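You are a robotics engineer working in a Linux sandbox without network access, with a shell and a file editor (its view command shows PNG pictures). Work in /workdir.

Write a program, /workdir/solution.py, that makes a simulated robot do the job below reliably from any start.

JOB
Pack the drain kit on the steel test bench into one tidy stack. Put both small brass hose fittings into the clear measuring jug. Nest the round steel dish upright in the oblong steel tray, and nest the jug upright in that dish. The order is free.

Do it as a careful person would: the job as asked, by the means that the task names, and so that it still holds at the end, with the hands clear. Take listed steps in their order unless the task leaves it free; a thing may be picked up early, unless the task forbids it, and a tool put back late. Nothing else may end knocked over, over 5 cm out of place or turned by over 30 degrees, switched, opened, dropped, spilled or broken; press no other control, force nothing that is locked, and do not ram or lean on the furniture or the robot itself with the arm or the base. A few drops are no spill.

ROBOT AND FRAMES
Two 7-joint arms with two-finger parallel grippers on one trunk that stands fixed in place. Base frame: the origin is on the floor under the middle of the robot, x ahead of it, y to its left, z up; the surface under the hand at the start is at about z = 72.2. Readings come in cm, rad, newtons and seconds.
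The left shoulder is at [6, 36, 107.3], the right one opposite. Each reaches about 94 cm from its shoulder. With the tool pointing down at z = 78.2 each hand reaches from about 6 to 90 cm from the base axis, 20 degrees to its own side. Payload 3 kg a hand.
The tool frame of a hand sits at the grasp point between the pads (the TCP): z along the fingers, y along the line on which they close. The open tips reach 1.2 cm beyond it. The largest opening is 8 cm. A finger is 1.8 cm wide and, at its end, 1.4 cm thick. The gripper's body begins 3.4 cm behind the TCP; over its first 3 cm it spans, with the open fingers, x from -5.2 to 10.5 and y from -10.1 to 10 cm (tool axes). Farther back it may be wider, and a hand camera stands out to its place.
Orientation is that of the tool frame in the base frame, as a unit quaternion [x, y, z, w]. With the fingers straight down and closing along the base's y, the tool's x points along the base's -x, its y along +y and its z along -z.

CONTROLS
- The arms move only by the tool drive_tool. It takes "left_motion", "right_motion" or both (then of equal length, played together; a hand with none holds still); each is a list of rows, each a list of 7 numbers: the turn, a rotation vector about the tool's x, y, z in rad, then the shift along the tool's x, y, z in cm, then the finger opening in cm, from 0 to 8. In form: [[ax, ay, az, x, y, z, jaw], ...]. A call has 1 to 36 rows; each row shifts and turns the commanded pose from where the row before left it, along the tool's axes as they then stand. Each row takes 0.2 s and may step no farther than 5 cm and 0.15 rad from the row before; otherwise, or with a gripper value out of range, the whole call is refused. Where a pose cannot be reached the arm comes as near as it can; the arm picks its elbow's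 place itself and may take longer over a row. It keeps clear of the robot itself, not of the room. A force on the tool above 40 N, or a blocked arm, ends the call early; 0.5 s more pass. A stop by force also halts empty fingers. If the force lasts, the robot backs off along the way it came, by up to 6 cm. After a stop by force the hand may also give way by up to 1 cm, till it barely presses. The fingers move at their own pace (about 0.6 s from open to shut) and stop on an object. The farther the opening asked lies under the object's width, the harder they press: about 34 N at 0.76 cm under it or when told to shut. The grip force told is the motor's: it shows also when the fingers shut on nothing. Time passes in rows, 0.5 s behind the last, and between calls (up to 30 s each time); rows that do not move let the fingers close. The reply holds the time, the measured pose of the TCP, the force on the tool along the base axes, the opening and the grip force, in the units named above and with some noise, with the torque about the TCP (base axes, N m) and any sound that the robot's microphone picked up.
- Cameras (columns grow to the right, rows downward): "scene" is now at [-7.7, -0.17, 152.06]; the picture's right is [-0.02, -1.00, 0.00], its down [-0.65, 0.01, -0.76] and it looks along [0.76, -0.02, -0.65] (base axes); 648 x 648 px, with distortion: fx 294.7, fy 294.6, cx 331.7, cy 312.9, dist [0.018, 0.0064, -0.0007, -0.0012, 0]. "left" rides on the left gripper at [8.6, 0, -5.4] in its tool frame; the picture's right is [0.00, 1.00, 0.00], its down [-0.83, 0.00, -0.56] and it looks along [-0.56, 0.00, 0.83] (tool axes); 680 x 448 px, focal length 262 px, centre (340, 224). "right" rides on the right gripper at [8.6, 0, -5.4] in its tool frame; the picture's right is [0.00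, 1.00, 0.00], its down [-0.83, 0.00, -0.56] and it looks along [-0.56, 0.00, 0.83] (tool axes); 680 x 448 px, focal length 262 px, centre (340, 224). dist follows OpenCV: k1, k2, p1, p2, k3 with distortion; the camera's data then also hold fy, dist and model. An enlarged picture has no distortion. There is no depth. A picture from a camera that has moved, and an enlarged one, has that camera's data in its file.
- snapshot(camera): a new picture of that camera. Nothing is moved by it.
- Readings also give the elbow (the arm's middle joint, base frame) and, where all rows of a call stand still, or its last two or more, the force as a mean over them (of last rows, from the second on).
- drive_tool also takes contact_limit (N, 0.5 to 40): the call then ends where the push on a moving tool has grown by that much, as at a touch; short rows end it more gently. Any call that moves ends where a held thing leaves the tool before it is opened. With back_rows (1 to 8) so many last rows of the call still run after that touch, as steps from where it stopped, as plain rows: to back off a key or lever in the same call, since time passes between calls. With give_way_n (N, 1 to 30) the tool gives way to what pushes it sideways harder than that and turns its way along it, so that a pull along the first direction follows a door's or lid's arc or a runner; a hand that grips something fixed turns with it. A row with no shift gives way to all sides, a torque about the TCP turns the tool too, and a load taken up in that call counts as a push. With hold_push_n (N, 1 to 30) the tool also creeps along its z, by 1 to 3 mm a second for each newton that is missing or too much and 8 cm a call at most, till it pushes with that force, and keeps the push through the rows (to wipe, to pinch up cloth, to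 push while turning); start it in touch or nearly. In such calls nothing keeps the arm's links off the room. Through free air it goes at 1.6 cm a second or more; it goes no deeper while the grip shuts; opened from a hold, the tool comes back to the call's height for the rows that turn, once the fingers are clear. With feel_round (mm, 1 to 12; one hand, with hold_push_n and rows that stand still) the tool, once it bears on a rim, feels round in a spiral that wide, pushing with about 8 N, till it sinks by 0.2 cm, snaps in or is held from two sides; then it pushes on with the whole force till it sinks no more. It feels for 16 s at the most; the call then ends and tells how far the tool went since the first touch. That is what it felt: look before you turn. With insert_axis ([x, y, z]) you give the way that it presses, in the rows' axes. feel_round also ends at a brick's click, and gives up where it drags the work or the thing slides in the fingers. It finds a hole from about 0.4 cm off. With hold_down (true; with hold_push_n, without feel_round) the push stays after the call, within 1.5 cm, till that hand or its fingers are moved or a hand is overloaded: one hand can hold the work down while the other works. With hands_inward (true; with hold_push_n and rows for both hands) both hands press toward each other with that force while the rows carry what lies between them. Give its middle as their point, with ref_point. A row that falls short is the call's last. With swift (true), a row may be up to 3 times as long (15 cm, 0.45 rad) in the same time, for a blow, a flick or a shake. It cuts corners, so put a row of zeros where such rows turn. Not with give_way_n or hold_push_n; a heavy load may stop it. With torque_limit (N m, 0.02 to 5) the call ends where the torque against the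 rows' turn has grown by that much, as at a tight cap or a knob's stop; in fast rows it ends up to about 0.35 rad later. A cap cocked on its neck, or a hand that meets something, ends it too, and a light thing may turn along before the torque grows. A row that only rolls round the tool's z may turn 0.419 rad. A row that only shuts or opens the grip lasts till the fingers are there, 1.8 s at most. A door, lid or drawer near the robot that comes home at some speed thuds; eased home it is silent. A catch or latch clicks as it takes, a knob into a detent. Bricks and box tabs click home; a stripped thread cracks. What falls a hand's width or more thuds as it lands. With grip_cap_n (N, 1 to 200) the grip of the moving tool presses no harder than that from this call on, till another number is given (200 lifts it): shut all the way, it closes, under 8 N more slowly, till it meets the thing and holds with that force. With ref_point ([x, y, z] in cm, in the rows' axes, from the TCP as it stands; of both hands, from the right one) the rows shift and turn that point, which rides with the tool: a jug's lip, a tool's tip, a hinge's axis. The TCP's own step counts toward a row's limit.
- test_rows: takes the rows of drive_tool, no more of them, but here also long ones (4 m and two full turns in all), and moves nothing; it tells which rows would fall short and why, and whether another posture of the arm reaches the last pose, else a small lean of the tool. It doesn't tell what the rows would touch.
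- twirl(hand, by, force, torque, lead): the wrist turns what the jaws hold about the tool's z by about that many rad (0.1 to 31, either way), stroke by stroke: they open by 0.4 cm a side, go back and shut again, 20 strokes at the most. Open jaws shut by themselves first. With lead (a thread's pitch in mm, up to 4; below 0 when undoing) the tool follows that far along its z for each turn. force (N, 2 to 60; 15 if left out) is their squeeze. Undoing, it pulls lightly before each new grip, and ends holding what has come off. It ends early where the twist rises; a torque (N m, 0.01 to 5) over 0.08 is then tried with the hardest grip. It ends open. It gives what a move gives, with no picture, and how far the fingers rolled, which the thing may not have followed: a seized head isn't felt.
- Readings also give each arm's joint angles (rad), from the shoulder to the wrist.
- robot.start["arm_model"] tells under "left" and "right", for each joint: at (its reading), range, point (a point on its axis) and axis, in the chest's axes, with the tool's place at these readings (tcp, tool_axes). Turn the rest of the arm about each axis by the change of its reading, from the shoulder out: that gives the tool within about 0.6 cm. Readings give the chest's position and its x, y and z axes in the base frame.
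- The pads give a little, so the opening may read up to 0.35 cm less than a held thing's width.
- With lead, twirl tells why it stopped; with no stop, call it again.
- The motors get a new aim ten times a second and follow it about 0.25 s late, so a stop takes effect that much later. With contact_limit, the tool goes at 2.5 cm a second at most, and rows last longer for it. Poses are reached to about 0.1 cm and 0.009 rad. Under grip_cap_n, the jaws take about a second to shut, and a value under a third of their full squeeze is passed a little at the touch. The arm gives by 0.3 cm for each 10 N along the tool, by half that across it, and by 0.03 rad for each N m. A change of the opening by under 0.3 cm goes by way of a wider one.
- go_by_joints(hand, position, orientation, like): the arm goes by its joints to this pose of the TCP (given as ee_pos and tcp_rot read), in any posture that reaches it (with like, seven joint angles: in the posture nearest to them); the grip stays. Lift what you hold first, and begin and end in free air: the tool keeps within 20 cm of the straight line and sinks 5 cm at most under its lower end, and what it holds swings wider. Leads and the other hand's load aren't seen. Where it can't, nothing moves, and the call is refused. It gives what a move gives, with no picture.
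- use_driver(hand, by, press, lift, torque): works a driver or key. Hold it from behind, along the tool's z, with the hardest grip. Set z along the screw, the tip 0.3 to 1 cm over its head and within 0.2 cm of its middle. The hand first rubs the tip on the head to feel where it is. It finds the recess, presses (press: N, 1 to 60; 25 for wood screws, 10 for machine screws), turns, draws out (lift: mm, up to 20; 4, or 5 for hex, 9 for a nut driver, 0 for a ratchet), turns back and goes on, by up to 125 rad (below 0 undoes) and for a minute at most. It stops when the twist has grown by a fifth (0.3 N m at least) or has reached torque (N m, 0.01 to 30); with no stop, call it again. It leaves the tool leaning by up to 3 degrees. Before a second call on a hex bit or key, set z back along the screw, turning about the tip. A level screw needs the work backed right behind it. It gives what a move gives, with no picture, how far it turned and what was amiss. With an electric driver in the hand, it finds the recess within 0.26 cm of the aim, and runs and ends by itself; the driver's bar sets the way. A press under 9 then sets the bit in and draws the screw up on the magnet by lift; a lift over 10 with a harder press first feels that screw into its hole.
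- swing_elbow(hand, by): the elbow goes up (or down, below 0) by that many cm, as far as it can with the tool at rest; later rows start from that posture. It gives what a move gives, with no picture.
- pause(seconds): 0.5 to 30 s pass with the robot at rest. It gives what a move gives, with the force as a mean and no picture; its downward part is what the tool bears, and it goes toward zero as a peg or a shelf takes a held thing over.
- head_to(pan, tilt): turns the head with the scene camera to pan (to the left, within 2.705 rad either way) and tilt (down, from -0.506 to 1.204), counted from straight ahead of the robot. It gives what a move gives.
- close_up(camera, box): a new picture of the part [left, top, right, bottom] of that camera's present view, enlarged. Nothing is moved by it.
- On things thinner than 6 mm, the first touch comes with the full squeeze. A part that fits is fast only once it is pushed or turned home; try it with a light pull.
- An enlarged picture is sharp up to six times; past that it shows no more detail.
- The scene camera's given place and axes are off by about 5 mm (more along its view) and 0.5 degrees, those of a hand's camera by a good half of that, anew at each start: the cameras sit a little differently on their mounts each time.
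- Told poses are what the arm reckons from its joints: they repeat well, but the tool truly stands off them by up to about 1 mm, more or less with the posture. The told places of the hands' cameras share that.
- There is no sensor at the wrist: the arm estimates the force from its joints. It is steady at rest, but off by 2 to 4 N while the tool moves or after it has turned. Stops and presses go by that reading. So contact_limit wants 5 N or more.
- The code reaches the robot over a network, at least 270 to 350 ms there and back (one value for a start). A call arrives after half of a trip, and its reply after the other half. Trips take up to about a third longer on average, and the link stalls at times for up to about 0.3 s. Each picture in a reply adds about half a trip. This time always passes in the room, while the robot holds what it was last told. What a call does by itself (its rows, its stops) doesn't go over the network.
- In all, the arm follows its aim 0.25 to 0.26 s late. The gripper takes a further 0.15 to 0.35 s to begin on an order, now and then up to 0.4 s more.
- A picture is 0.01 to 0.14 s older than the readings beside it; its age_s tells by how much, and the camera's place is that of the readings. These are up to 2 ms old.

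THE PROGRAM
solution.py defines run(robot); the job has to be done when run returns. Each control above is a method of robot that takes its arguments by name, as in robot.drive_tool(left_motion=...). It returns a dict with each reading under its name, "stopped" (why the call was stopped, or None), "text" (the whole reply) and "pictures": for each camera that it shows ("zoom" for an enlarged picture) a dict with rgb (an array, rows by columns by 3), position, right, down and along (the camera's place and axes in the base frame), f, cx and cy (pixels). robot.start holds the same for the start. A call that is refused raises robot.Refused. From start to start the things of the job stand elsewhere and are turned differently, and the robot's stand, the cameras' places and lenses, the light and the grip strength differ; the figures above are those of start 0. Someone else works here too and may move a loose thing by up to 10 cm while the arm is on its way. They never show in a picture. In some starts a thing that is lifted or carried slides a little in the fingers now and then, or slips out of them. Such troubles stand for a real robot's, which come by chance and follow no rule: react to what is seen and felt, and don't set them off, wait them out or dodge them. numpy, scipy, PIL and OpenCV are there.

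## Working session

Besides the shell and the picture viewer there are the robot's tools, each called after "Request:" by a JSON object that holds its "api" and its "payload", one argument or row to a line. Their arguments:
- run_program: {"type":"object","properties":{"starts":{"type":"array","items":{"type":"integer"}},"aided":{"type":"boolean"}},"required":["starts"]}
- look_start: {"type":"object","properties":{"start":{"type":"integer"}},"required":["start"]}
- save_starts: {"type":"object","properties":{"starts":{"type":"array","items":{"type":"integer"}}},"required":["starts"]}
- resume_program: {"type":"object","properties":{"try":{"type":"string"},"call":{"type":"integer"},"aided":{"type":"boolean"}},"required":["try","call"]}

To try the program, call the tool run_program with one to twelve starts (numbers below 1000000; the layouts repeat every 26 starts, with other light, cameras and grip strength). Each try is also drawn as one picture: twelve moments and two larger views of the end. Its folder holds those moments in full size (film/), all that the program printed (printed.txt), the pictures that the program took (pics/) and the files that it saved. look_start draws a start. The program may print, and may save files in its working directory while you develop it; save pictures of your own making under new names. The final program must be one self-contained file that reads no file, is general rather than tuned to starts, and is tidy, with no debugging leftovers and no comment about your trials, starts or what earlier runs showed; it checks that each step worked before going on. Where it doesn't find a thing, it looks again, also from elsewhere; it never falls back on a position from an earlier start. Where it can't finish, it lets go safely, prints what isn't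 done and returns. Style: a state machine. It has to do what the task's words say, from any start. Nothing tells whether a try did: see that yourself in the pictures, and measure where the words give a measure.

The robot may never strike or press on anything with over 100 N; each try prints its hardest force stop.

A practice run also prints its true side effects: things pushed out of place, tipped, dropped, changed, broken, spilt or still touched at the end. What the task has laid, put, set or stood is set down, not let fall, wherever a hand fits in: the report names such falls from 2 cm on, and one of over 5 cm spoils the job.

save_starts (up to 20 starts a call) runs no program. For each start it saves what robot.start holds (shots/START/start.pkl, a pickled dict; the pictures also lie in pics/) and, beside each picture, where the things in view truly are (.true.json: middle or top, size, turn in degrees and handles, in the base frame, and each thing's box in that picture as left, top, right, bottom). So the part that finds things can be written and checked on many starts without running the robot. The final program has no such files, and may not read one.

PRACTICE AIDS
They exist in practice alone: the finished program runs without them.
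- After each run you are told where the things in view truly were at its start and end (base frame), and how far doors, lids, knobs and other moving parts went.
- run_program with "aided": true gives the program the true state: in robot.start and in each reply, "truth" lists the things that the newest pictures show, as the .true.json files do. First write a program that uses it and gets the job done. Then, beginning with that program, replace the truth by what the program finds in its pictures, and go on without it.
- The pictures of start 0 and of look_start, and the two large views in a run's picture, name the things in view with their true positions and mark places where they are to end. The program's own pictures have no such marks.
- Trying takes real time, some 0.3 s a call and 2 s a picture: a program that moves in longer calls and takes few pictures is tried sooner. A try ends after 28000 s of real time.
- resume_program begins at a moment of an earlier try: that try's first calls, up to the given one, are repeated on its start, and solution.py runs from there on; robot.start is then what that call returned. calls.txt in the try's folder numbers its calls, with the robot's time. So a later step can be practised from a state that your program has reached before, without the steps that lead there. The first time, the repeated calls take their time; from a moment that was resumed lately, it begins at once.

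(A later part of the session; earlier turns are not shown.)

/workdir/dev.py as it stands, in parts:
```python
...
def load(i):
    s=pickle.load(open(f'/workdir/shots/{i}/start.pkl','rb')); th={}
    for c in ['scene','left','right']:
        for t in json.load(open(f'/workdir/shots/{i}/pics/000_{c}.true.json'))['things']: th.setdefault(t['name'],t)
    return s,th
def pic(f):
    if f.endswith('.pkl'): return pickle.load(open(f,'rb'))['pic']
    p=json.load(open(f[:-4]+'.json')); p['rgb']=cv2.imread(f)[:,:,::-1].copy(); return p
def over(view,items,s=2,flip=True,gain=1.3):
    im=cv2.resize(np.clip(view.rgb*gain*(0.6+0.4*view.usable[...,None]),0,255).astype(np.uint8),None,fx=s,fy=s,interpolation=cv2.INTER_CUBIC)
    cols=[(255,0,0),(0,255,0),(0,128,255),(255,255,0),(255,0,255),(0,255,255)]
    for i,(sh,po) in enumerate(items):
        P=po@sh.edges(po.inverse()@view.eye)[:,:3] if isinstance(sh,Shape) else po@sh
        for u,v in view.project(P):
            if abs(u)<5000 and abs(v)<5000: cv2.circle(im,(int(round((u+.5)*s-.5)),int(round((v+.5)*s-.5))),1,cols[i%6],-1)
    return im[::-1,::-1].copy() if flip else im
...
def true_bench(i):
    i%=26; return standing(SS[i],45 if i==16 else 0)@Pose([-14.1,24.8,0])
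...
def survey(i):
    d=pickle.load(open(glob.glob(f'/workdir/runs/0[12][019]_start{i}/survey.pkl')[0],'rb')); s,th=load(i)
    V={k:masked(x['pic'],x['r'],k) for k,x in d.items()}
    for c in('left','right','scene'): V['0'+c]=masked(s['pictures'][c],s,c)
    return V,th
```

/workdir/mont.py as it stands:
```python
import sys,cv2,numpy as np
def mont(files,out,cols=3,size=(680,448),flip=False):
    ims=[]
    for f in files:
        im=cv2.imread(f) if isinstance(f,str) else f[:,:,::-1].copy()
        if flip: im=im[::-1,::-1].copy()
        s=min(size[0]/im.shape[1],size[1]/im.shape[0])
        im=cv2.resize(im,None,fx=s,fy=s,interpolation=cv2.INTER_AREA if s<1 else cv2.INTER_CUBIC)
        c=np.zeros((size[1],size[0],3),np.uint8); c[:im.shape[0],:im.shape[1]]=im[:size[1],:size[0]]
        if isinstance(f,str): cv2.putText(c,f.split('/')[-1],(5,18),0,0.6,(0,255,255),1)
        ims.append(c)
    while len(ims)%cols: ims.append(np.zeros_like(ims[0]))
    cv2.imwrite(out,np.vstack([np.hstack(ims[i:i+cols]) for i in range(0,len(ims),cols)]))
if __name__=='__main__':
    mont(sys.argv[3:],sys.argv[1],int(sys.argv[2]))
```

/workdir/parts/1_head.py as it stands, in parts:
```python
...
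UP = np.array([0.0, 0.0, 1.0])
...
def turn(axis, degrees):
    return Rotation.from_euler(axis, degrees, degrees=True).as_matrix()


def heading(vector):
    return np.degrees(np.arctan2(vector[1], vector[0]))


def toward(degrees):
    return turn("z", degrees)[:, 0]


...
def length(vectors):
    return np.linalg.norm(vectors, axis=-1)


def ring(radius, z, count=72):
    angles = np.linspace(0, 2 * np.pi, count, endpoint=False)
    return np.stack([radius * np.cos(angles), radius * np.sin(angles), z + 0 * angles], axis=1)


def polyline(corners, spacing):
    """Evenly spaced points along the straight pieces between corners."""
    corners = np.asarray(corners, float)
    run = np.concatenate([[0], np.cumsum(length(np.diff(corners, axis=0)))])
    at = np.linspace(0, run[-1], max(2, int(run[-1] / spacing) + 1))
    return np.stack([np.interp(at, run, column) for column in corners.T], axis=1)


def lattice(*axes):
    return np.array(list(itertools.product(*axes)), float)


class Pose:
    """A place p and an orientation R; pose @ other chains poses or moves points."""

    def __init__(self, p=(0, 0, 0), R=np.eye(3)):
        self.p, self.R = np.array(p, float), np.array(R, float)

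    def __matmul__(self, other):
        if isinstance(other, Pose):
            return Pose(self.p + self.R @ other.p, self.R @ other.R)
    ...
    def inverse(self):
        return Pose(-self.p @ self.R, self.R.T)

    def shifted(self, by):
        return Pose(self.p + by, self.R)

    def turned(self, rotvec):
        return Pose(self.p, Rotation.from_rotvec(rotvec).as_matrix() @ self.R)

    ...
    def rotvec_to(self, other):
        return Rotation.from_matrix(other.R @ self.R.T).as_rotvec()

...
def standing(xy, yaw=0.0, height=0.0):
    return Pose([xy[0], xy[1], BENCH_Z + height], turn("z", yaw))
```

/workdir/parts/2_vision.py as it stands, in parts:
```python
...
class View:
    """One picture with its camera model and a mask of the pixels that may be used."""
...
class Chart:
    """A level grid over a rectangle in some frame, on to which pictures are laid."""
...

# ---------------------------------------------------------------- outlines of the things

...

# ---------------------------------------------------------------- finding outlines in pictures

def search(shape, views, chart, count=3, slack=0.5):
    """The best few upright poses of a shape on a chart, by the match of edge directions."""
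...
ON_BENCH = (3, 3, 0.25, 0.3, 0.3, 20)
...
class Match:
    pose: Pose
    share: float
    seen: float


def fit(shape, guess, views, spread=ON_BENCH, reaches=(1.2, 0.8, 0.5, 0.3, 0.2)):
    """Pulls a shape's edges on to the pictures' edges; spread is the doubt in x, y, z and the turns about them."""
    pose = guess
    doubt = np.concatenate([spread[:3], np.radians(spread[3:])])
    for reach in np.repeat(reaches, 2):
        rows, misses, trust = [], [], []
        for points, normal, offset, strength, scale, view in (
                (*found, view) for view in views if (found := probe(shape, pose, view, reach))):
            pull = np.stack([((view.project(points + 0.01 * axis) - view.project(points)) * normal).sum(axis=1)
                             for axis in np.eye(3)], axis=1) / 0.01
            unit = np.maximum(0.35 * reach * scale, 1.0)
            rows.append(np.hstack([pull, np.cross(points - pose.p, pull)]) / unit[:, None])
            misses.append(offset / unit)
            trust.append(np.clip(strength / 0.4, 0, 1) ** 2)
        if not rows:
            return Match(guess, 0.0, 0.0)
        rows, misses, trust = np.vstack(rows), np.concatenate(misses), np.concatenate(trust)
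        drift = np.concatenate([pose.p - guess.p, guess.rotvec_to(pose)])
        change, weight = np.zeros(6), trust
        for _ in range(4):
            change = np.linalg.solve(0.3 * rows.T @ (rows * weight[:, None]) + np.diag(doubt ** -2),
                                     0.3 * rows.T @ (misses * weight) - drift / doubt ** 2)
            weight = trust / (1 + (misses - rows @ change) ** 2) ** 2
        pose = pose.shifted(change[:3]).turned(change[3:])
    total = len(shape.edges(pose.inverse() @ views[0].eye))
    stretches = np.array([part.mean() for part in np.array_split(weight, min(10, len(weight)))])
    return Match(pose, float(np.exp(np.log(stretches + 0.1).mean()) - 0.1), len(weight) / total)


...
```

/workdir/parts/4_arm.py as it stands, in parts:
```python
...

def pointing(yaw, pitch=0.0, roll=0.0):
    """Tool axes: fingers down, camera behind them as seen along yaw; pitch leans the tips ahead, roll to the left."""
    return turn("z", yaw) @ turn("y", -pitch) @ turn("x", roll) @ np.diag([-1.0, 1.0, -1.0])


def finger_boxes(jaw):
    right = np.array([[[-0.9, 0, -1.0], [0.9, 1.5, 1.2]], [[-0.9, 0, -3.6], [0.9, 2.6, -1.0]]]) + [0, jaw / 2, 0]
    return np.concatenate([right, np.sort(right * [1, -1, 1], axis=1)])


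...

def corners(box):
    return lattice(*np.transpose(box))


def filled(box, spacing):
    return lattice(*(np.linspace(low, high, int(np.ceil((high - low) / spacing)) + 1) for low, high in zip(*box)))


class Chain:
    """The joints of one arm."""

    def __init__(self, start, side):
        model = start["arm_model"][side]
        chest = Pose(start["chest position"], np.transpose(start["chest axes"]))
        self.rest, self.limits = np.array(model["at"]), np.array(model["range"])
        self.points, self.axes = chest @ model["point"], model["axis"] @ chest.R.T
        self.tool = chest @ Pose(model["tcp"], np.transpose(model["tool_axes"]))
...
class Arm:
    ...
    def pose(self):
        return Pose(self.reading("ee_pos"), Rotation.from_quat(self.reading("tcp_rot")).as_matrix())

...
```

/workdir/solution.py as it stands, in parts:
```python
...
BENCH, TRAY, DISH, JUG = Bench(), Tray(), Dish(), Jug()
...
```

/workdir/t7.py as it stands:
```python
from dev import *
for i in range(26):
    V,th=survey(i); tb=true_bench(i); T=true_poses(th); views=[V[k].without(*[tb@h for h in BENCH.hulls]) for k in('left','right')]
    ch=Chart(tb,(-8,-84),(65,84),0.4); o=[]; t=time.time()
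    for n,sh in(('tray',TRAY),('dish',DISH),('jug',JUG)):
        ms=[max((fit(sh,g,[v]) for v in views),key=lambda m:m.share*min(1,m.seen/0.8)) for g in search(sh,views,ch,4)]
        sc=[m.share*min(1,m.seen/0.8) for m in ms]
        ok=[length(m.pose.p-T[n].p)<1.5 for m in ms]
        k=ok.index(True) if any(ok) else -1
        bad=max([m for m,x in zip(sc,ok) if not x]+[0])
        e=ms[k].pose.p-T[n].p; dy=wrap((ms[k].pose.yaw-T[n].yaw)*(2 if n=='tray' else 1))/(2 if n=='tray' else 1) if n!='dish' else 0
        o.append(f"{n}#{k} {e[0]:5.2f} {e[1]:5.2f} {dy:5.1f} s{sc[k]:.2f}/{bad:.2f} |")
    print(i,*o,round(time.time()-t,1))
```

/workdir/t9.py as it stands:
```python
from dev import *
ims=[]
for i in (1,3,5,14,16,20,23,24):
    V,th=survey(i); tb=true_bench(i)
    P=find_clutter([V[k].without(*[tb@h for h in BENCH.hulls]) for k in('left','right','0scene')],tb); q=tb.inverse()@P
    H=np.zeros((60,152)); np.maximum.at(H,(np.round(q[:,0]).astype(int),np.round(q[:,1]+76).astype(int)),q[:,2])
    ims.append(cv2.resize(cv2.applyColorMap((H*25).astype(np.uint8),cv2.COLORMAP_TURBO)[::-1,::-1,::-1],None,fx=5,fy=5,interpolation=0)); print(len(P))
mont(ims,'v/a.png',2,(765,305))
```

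View /workdir/v/a.png

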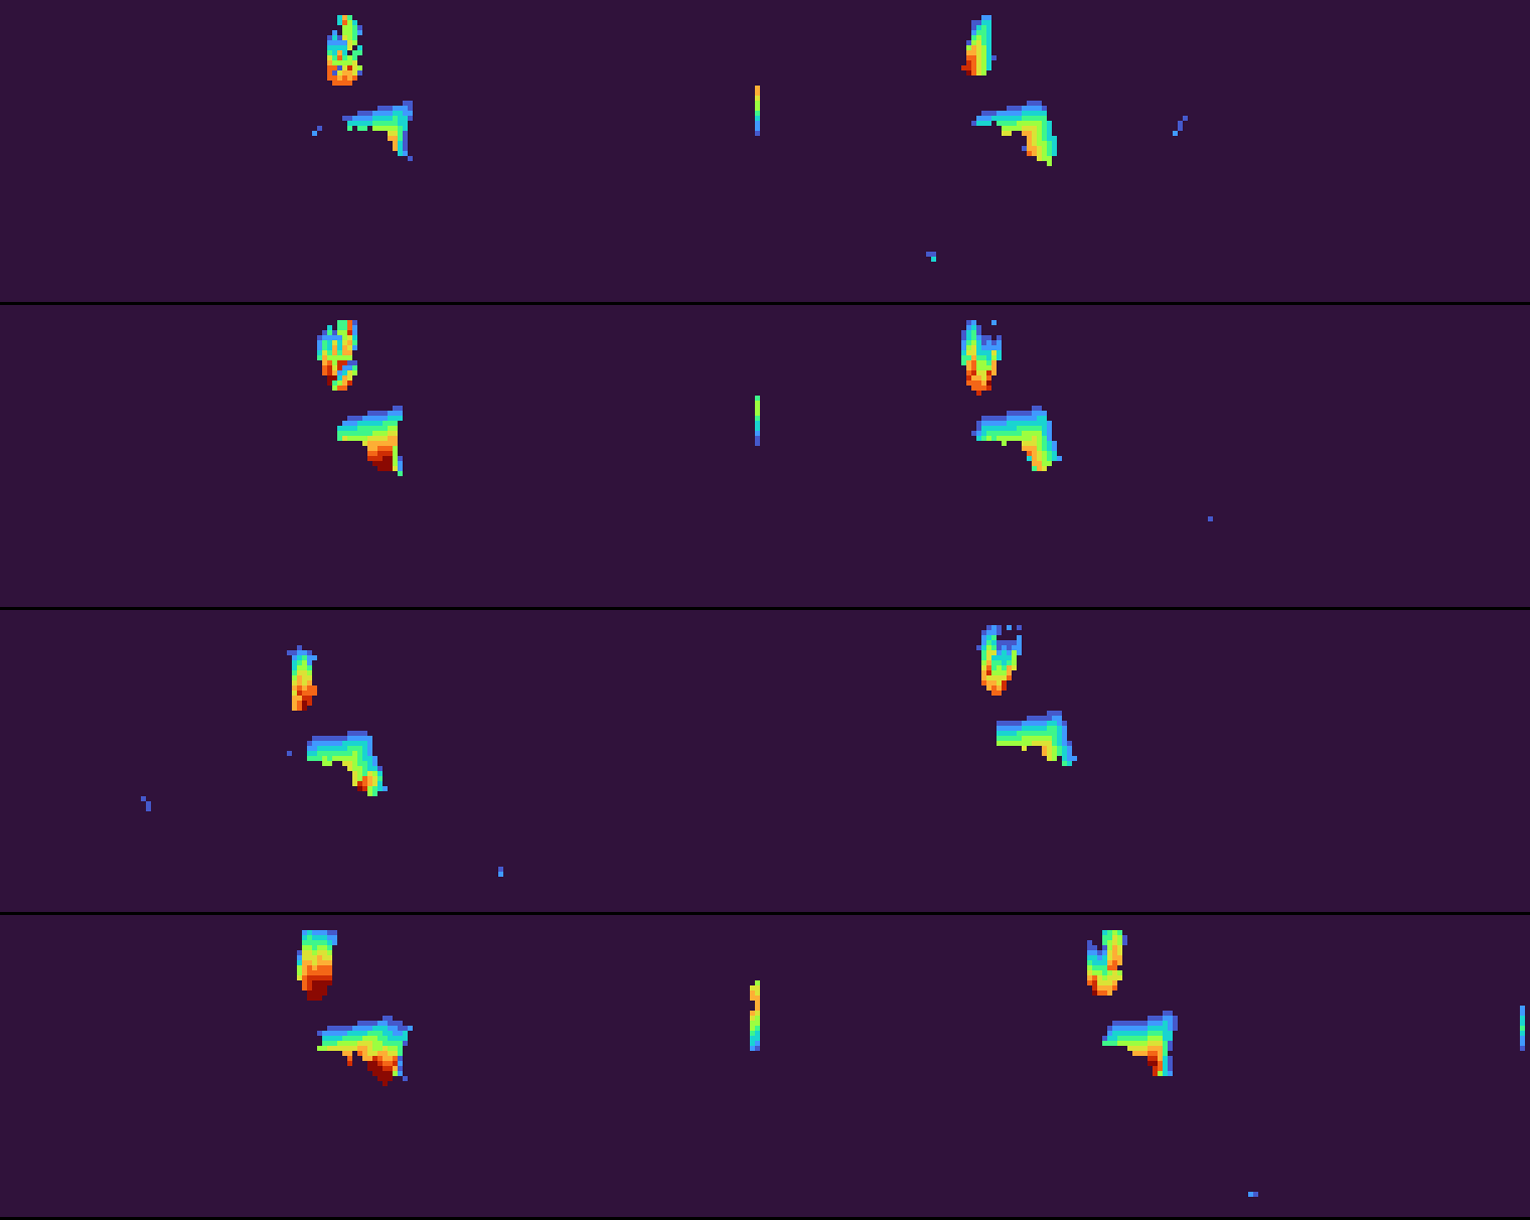

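```bash
cd /workdir && cat > /tmp/b.py <<'E'
from dev import *
def boxe(lo,hi):
    c=lattice(*zip(lo,hi)); return np.vstack([polyline([a,b],0.6) for a in c for b in c if (a!=b).sum()==1 and (b>=a).all()])
def vring(r,a): q=ring(r,a,60); return q[:,[2,0,1]]
items=[boxe((6,9,-4.8),(17.5,17,6)),boxe((5,-11,-11.2),(24,11,-9.5)),vring(10.5,0.3),vring(10.5,30),boxe((-4.5,-1.4,-1.4),(0,1.4,1.4)),polyline([[17.5,13,0],[26,13,-0.5],[40,13,3]],0.7)]
ims=[]
for i,k in((4,'right'),(14,'right')):
    V,th=survey(i); M=true_bench(i)@BENCH.motor
    im=over(V[k],[(p,M) for p in items],2,gain=2.0); ims.append(im[60:660,560:1360])
for n in['m2','m5']:
    v=View(pic(f'runs/007_start23/{n}.pkl')); M=true_bench(23)@BENCH.motor
    ims.append(over(v,[(p,M) for p in items],2,gain=2.0))
mont(ims,'v/a.png',2,(900,620))
E
python3 /tmp/b.py
```

```text
(no output)
```

View /workdir/v/a.png

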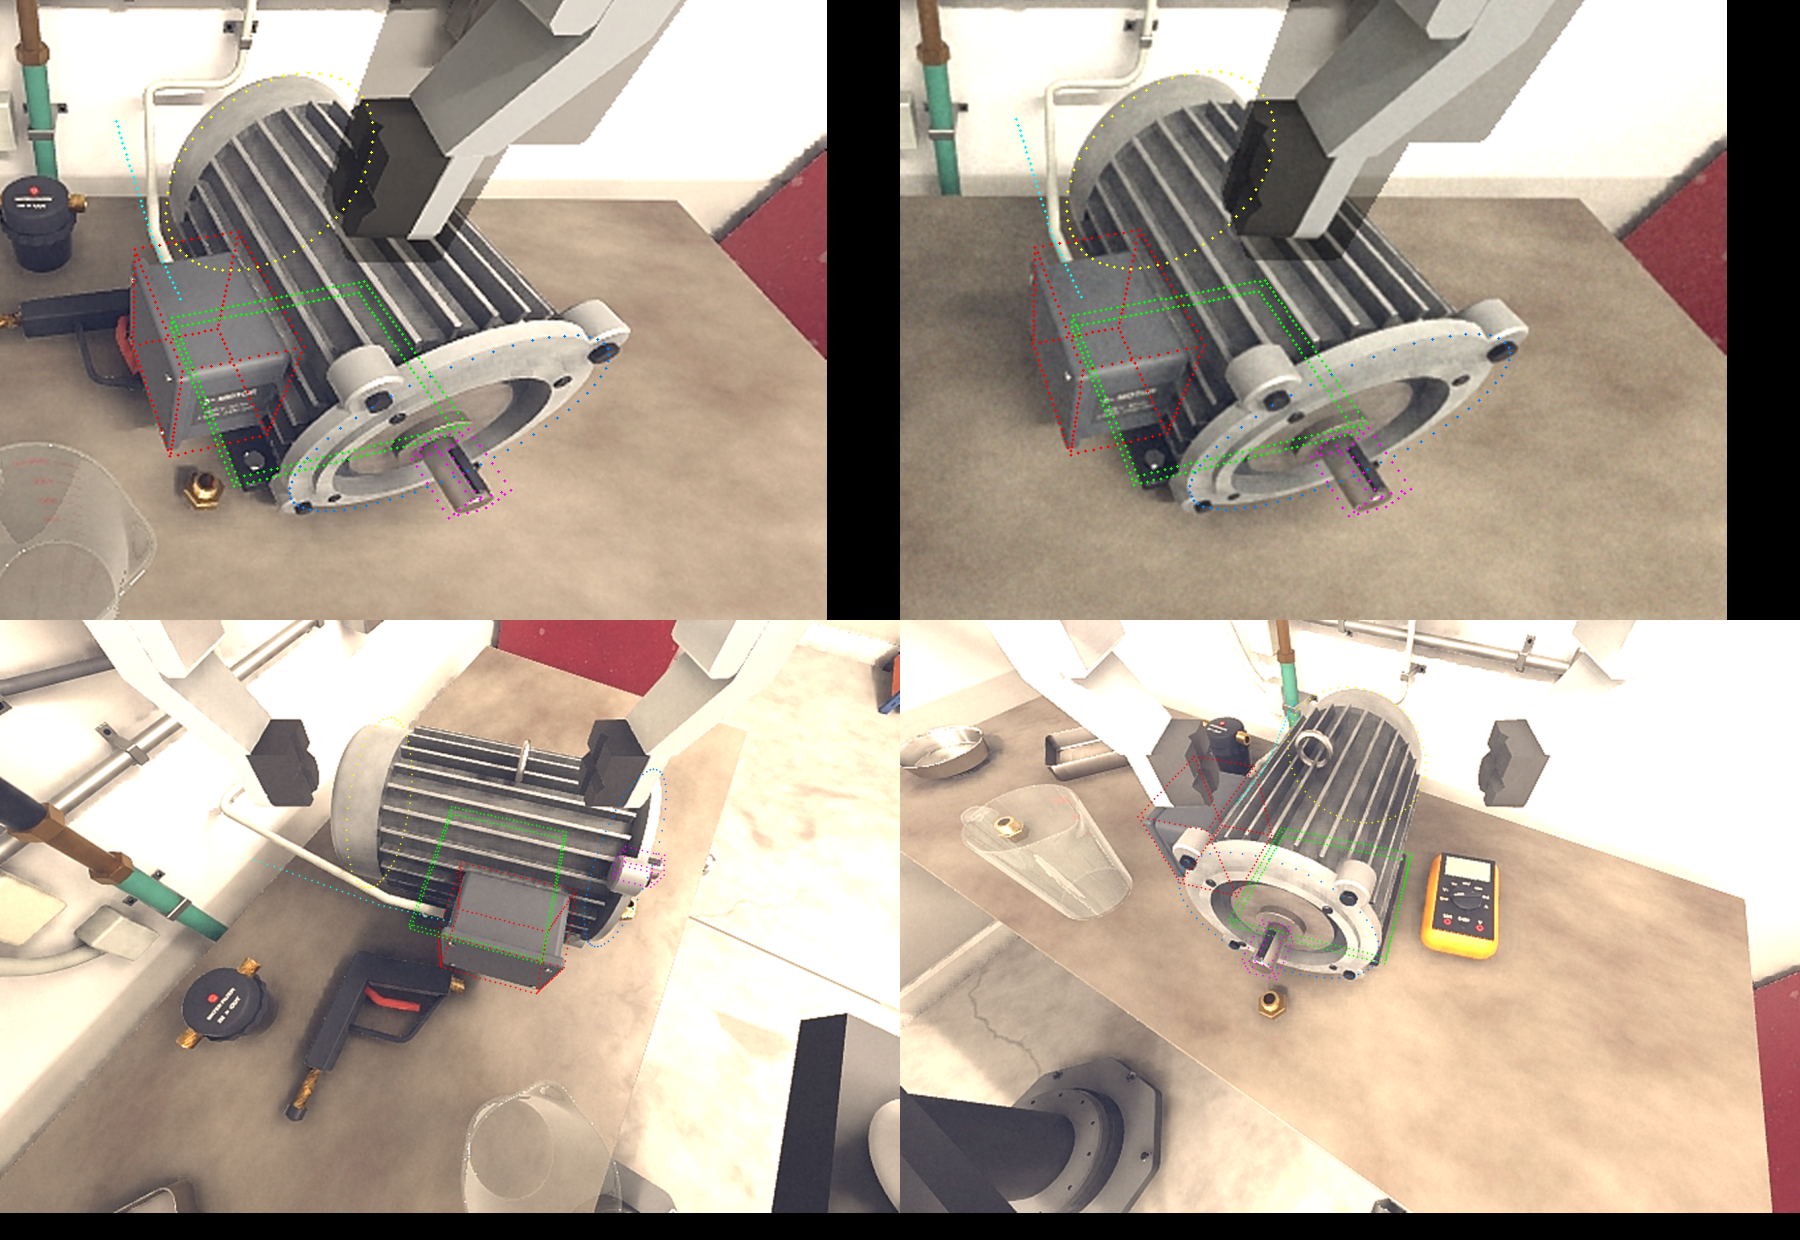

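```bash
cd /workdir && cat > parts/3_shapes.py <<'E'


# ---------------------------------------------------------------- what the things look like

def with_tangents(points, closed=True):
    ahead = np.roll(points, -1, axis=0) - np.roll(points, 1, axis=0) if closed else np.gradient(points, axis=0)
    return np.hstack([points, ahead / length(ahead)[:, None]])


def segment(start, end, spacing):
    return with_tangents(polyline([start, end], spacing), closed=False)


def rounded_rectangle(half_x, half_y, radius, z):
    arc = ring(radius, z, 32)
    bends = np.vstack([arc[np.arange(8 * k, 8 * k + 9) % 32] + [sx * (half_x - radius), sy * (half_y - radius), 0]
                       for k, (sx, sy) in enumerate([(1, 1), (-1, 1), (-1, -1), (1, -1)])])
    return polyline(np.vstack([bends, bends[:1]]), 0.5)[:-1]


def hoop(radius, along, count=48):
    """A ring about the x axis."""
    return ring(radius, along, count)[:, [2, 0, 1]]


def pinches(radius, z, flare):
    """Grips on a wall that crosses +x: with the camera on either side, and leaning along the wall by steps."""
    return [(Pose([radius, 0, z + 0.02 * abs(lean)], pointing(90 * side, 0, flare * side) @ turn("y", lean)),
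             (lean / 14) ** 2)
            for side in (1, -1) for lean in (0, -12, 12, -24, 24)]


class Shape:
    """A kind of thing, about the middle of its foot."""
    levels = ()                    # level, sharp edges: rows of a point and its tangent
    yaws = (0,)                    # the turns that a search has to try
    skin = np.empty((0, 3))        # points all over its surface
    grips = ()                     # tool poses on its +x side, each with a cost
    sides = ()                     # the turns about its axis at which those grips fit, each with a cost
    jaw, held_gap = 3.0, (0.06, 1.3)
    good_share = 0.35

    @property
    def reach(self):
        return length(self.skin[:, :2]).max()

    def cues(self):
        """What a search goes by: rows at one height, the chart's field there, and the multiple of their direction."""
        return [(level, Chart.edges, 2) for level in self.levels]

    def edges(self, eye):
        """The edges that show from a place given in the thing's own frame."""
        return np.vstack(self.levels)


class Bench(Shape):
    """The bench top and the motor bolted to it, about the middle of the front edge; x points to the wall."""
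    depth, half_width = 57.0, 76.0
    motor = Pose([14.1, -24.8, 11.2], turn("z", 14))
    outline = np.array([[0, -half_width, 0], [depth, -half_width, 0], [depth, half_width, 0], [0, half_width, 0]])
    levels = (np.vstack([segment(a, b, 1.5) for a, b in zip(outline, np.roll(outline, -1, axis=0))]),)
    yaws = range(-70, 71, 2)
    motor_parts = [motor @ part for part in (
        np.vstack([hoop(11 if along < 3 else 10.5, along) for along in np.arange(0, 35, 1.5)]
                  + [hoop(radius, 0) for radius in (3, 5, 7, 9)]),
        np.vstack([hoop(1.6, along, 8) + hoop(11.2, 0, 8)[k] for along in (0, 1.5, 3) for k in (1, 3, 5, 7)]),
        np.vstack([hoop(radius, along, 8) for along in range(-5, 0) for radius in (0.6, 1.4)]),
        filled([[6, 9.5, -4.8], [17.5, 17, 5.5]], 1.5),
        filled([[4.5, -11, -11], [24, 11, -9.5]], 1.5),
        filled([[12, -0.5, 11], [17, 0.5, 14]], 1.5),
        polyline([[17.5, 13, 0.5], [23, 13, 0.5], [44, 11, 10]], 1.0))]
    skin = np.vstack(motor_parts)
    walls = np.vstack([filled([[58, -80, 0], [58, 100, 30]], 4), filled([[50, -80, 30], [50, 100, 70]], 4),
                       filled([[-40, 99, 0], [58, 99, 70]], 4)])

    def cues(self):
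        body = self.motor @ np.vstack([lattice(range(6, 28, 3), range(-6, 7, 3), [3]), lattice((9, 12, 15), (9, 12), [3])])
        return [(self.levels[0], Chart.warming, 1), (with_tangents(body), Chart.coldness, 0)]

    def edges(self, eye):
        flange = [with_tangents(self.motor @ hoop(radius, along))
                  for radius, along in ((10.5, 0.8), (7.0, 0.2)) if (self.motor.inverse() @ eye)[0] < -8]
        return np.vstack([*self.levels, *flange])


class Tray(Shape):
    """x is across the tray, y along it."""
    height = 3.5
    levels = (with_tangents(rounded_rectangle(6.45, 8.95, 1.3, height)),)
    yaws = range(0, 180, 5)
    skin = np.vstack([rounded_rectangle(6.45, 8.95, 1.3, z)[::step] for z, step in ((height, 1), (1.8, 2), (0, 2))])
    grips, sides = pinches(6.35, 2.1, 0), ((0, 0), (180, 0))
    good_share = 0.45

    def cues(self):
        return super().cues() + [(with_tangents(rounded_rectangle(6.1, 8.6, 1.2, 0.6))[::2], Chart.edges, 2)]


class Dish(Shape):
    height, radius, floor = 4.2, 7.5, 1.4
    levels = (with_tangents(ring(7.47, 4.15, 96)), with_tangents(ring(6.25, floor, 72)))
    skin = np.vstack([ring(radius, height), ring(6.9, 2.6, 48), ring(6.4, 0.9, 36), ring(4, 0, 18)])
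    grips, sides = pinches(6.9, 3.1, 13), [(side, 0) for side in range(0, 360, 15)]

    def edges(self, eye):
        rim, floor = self.levels
        sight = eye - floor[:, :3]
        passes = floor[:, :2] + sight[:, :2] * (self.height - self.floor) / np.maximum(sight[:, 2:], 0.1)
        return np.vstack([rim, floor[length(passes) < self.radius - 0.6]])


class Jug(Shape):
    """x points to the handle, -x to the spout."""
    height, radius, foot_radius = 14.5, 5.95, 4.9
    rim = ring(6.0 + 1.25 * np.exp(-(np.linspace(-180, 180, 90, endpoint=False) / 21) ** 2), 14.45, 90)
    handle = np.array([[6.2, 0, 13.1], [8.9, 0, 13.1], [9.9, 0, 11.5], [9.3, 0, 4.0]])
    levels = (with_tangents(rim), with_tangents(ring(4.85, 0.2, 48)),
              np.vstack([segment([6.2, y, 13.1], [8.9, y, 13.1], 0.3) for y in (-0.95, 0.95)]))
    yaws = range(0, 360, 10)
    skin = np.vstack([rim, *(ring(4.9 + 0.075 * z, z, 24) for z in range(0, 14, 2)),
                      polyline(handle + [0, 0.95, 0], 0.8), polyline(handle - [0, 0.95, 0], 0.8)])
    grips = pinches(5.7, 12.6, 4)
    sides = [(sign * side, ((side - 85) / 45) ** 2) for sign in (1, -1) for side in range(45, 136, 15)]
    good_share = 0.3

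    def edges(self, eye):
        flare = (self.radius - self.foot_radius) / self.height
        graze = (self.foot_radius + flare * eye[2]) / max(length(eye[:2]), 1e-6)
        flanks = [] if graze > 0.98 else [
            segment(*((self.foot_radius + flare * z) * toward(heading(eye) + off) + z * UP for z in (0.8, 11.5)), 0.5)
            for off in np.degrees(np.arccos(graze)) * np.array([-1, 1])]
        return np.vstack([*self.levels, *flanks])


class Fitting(Shape):
    """A hexagon with a flat toward x, under a threaded end with a bore."""
    yaws = range(0, 60, 5)
    skin = np.vstack([ring(1.9, 0, 8), ring(1.9, 1.7, 8), ring(1.4, 3.5, 8)])
    grips = [(Pose([0, 0, 1.9 + 0.02 * abs(lean)], pointing(90, lean)), (lean / 25) ** 2)
             for lean in (0, -10, 10, -20, 20, -30, 30, -40)]
    sides = [(side, 4 * np.sin(np.radians(3 * side)) ** 2) for side in range(0, 360, 10)]
    jaw, held_gap = 5.4, (2.0, 4.7)

    def __init__(self, across_flats, hexagon_z, height, thread, bore):
        self.height, self.thread = height, thread
        nooks = ring(across_flats / np.sqrt(3), 0, 12)[1::2]
        flats = np.vstack([segment(a, b, 0.15)[1:-1] for a, b in zip(nooks, np.roll(nooks, -1, axis=0))])
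        lower, upper = (flats + [0, 0, z, 0, 0, 0] for z in hexagon_z)
        self.levels = (lower, upper, with_tangents(ring(thread, height, 30)), with_tangents(ring(bore, height, 30)))

    def edges(self, eye):
        lower, upper, *rings = self.levels
        facing = (np.cross(lower[:, 3:], UP) * (eye - lower[:, :3])).sum(axis=1) > 0
        behind = upper[:, :2] @ eye[:2] < -0.75 * length(upper[:, :2]) * length(eye[:2])
        return np.vstack([lower[facing], upper[~behind], *rings])


BENCH, TRAY, DISH, JUG = Bench(), Tray(), Dish(), Jug()
UNION, NIPPLE = Fitting(3.4, (0.05, 1.55), 3.0, 1.35, 0.92), Fitting(3.0, (1.15, 2.3), 3.5, 1.0, 0.72)
E
python3 - <<'E'
s=open('parts/2_vision.py').read()
a=s.index("# ---------------------------------------------------------------- outlines of the things"); b=s.index("# ---------------------------------------------------------------- finding outlines in pictures")
open('parts/2_vision.py','w').write(s[:a].rstrip()+"\n")
f="\n\n"+s[b:]
f=f.replace('''def fit(shape, guess, views, spread=ON_BENCH, reaches=(1.2, 0.8, 0.5, 0.3, 0.2)):
    """Pulls a shape's edges on to the pictures' edges; spread is the doubt in x, y, z and the turns about them."""''','''def fit(shape, guess, views, spread=ON_BENCH, reaches=(1.2, 0.8, 0.5, 0.3, 0.2), pivot=(0, 0, 0)):
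    """Pulls a shape's edges on to the pictures' edges.

    spread is the doubt in the x, y and z of a pivot on the thing, and in the turns about it.
    """''')
f=f.replace("np.cross(points - pose.p, pull)","np.cross(points - pose @ pivot, pull)").replace("[pose.p - guess.p, guess.rotvec_to(pose)]","[pose @ pivot - guess @ pivot, guess.rotvec_to(pose)]")
f=f.replace("pose = pose.shifted(change[:3]).turned(change[3:])","pose = (pose @ Pose(pivot)).shifted(change[:3]).turned(change[3:]) @ Pose(pivot).inverse()")
f=f.replace("    seen: float\n","    seen: float\n\n    @property\n    def score(self):\n        return self.share * min(1.0, self.seen / 0.7)\n")
open('parts/4_find.py','w').write(f)
a=open('parts/4_arm.py').read()
i=a.index("def pointing"); j=a.index("def finger_boxes"); point=a[i:j]; a=a[:i]+a[j:]
i=a.index("def corners"); j=a.index("class Chain"); cf=a[i:j]; a=a[:i]+a[j:]
open('parts/5_arm.py','w').write(a)
h=open('parts/1_head.py').read()
h=h.replace("class Pose:",cf+"class Pose:")+"\n\n"+point.rstrip()+"\n"
open('parts/1_head.py','w').write(h)
import os; os.remove('parts/4_arm.py')
E
sed -i 's/BENCH.hulls/BENCH.motor_parts/' t7.py t9.py
cat > /tmp/b.py <<'E'
from dev import *
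ims=[]; s,th=load(18)
for f,n,sh in(('z_un','brass hose union',UNION),('z_ni','brass hose nipple',NIPPLE)):
    v=View(pic(f'runs/003_start18/{f}.pkl')); g=standing(th[n]['centre'],th[n]['yaw']+30)
    for S in(UNION,NIPPLE):
        gs=search(S,[v],Chart(standing(g.p),(-3,-3),(3,3),0.08),1,0.15)
        m=fit(S,gs[0],[v],(1,1,0.15,0.3,0.3,10),(0.3,0.2,0.12)); print(m.pose.p-g.p,m.pose.yaw-g.yaw,m.share)
        if S is sh: ims.append(over(v,[(S,m.pose)],2)[100:800,350:1050])
mont(ims,'v/a.png',2,(700,700))
E
python3 /tmp/b.py
```

```text
Traceback (most recent call last):
  File "/tmp/b.py", line 1, in <module>
    from dev import *
  File "/workdir/dev.py", line 3, in <module>
    exec(compile(src,'sol','exec'),globals())
    ~~~~^^^^^^^^^^^^^^^^^^^^^^^^^^^^^^^^^^^^^
  File "sol", line 261, in <module>
  File "sol", line 268, in Bench
NameError: name 'motor' is not defined
```

View /workdir/v/a.png

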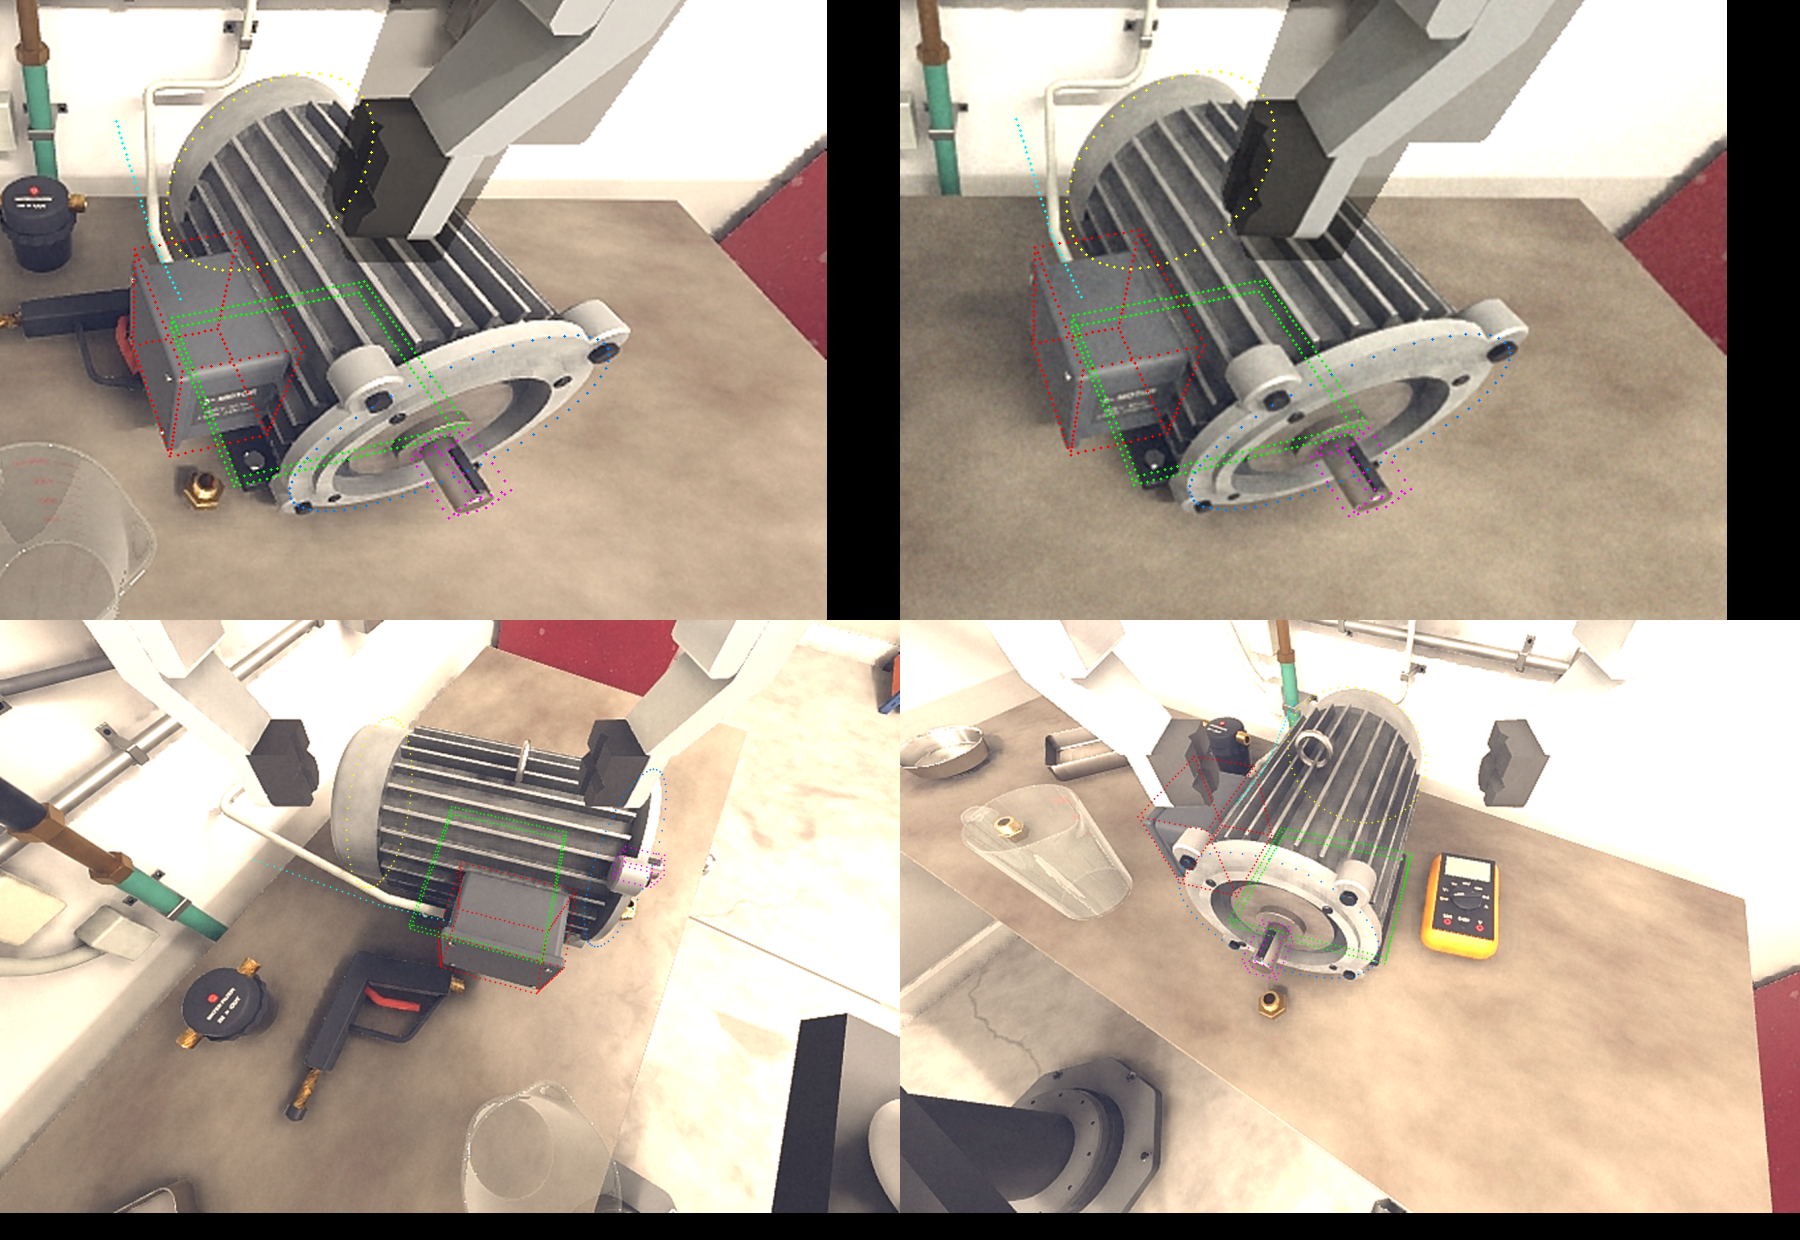

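```bash
cd /workdir && python3 - <<'E'
s=open('parts/3_shapes.py').read()
a=s.index("class Bench(Shape)"); b=s.index("    def cues(self):\n        body")
s=s[:a]+'''class Bench(Shape):
    """The bench top and the motor bolted to it, about the middle of the front edge; x points to the wall."""
    depth, half_width = 57.0, 76.0
    motor = Pose([14.1, -24.8, 11.2], turn("z", 14))
    yaws = range(-70, 71, 2)

    def __init__(self):
        outline = np.array([[0, -1, 0], [1, -1, 0], [1, 1, 0], [0, 1, 0], [0, -1, 0]]) * [self.depth, self.half_width, 0]
        self.levels = (np.vstack([segment(a, b, 1.5) for a, b in zip(outline, outline[1:])]),)
        body = [hoop(11 if along < 3 else 10.5, along) for along in np.arange(0, 35, 1.5)]
        face = [hoop(radius, 0) for radius in (3, 5, 7, 9)]
        lugs = [hoop(1.6, along, 8) + middle for along in (0, 1.5, 3) for middle in hoop(11.2, 0, 8)[1::2]]
        shaft = [hoop(radius, along, 8) for along in range(-5, 0) for radius in (0.6, 1.4)]
        terminals = filled([[6, 9.5, -4.8], [17.5, 17, 5.5]], 1.5)
        feet = filled([[4.5, -11, -11], [24, 11, -9.5]], 1.5)
        lifting_eye = filled([[12, -0.5, 11], [17, 0.5, 14]], 1.5)
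        cable = polyline([[17.5, 13, 0.5], [23, 13, 0.5], [44, 11, 10]], 1.0)
        self.motor_parts = [self.motor @ np.vstack(part)
                            for part in (body + face, lugs, shaft, terminals, feet, lifting_eye, cable)]
        self.skin = np.vstack(self.motor_parts)
        back, wall_boxes, side = [[58, -80, 0], [58, 99, 30]], [[50, -80, 30], [50, 99, 70]], [[-40, 99, 0], [58, 99, 70]]
        self.walls = np.vstack([filled(wall, 4) for wall in (back, wall_boxes, side)])

'''+s[b:]
a=s.index("class Tray(Shape)"); b=s.index("    def cues(self):\n        return super")
s=s[:a]+'''class Tray(Shape):
    """x is across the tray, y along it."""
    height, good_share = 3.5, 0.45
    yaws = range(0, 180, 5)

    def __init__(self):
        rim = rounded_rectangle(6.45, 8.95, 1.3, self.height)
        self.levels = (with_tangents(rim),)
        self.skin = np.vstack([rim, rim[::2] * [1, 1, 0.5], rim[::2] * [1, 1, 0]])
        self.grips, self.sides = pinches(6.35, 2.1, 0), [(0, 0), (180, 0)]

'''+s[b:]
a=s.index("    levels = (with_tangents(ring(7.47"); b=s.index("    def edges(self, eye):\n        rim, floor")
s=s[:a]+'''
    def __init__(self):
        self.levels = (with_tangents(ring(7.47, 4.15, 96)), with_tangents(ring(6.25, self.floor, 72)))
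        self.skin = np.vstack([ring(self.radius, self.height), ring(6.9, 2.6, 48), ring(6.4, 0.9, 36), ring(4, 0, 18)])
        self.grips, self.sides = pinches(6.9, 3.1, 13), [(side, 0) for side in range(0, 360, 15)]

'''+s[b:]
a=s.index("    height, radius, foot_radius = 14.5"); b=s.index("    def edges(self, eye):\n        flare")
s=s[:a]+'''    height, radius, foot_radius, good_share = 14.5, 5.95, 4.9, 0.3
    yaws = range(0, 360, 10)

    def __init__(self):
        rim = ring(6.0 + 1.25 * np.exp(-(np.linspace(-180, 180, 90, endpoint=False) / 21) ** 2), 14.45, 90)
        handle = [np.array([[6.2, y, 13.1], [8.9, y, 13.1], [9.9, y, 11.5], [9.3, y, 4.0]]) for y in (-0.95, 0.95)]
        self.levels = (with_tangents(rim), with_tangents(ring(4.85, 0.2, 48)),
                       np.vstack([segment(*edge[:2], 0.3) for edge in handle]))
        self.skin = np.vstack([rim, *(ring(self.foot_radius + 0.075 * z, z, 24) for z in range(0, 14, 2)),
                               *(polyline(edge, 0.8) for edge in handle)])
        self.grips = pinches(5.7, 12.6, 4)
        self.sides = [(sign * side, ((side - 85) / 45) ** 2) for sign in (1, -1) for side in range(45, 136, 15)]

'''+s[b:]
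open('parts/3_shapes.py','w').write(s)
E
python3 /tmp/b.py
```

```text
[-0.78  0.19  0.05] -59.85782738665082 0.5935647569751868
[-4.13  0.56  0.29] -59.009119550657154 0.333425585498184
[ 1.72 -1.08 -0.09] 105.51678004291114 0.2999718994640018
[-0.08 -0.12  0.09] 120.92099032032505 0.30625072634795436
```

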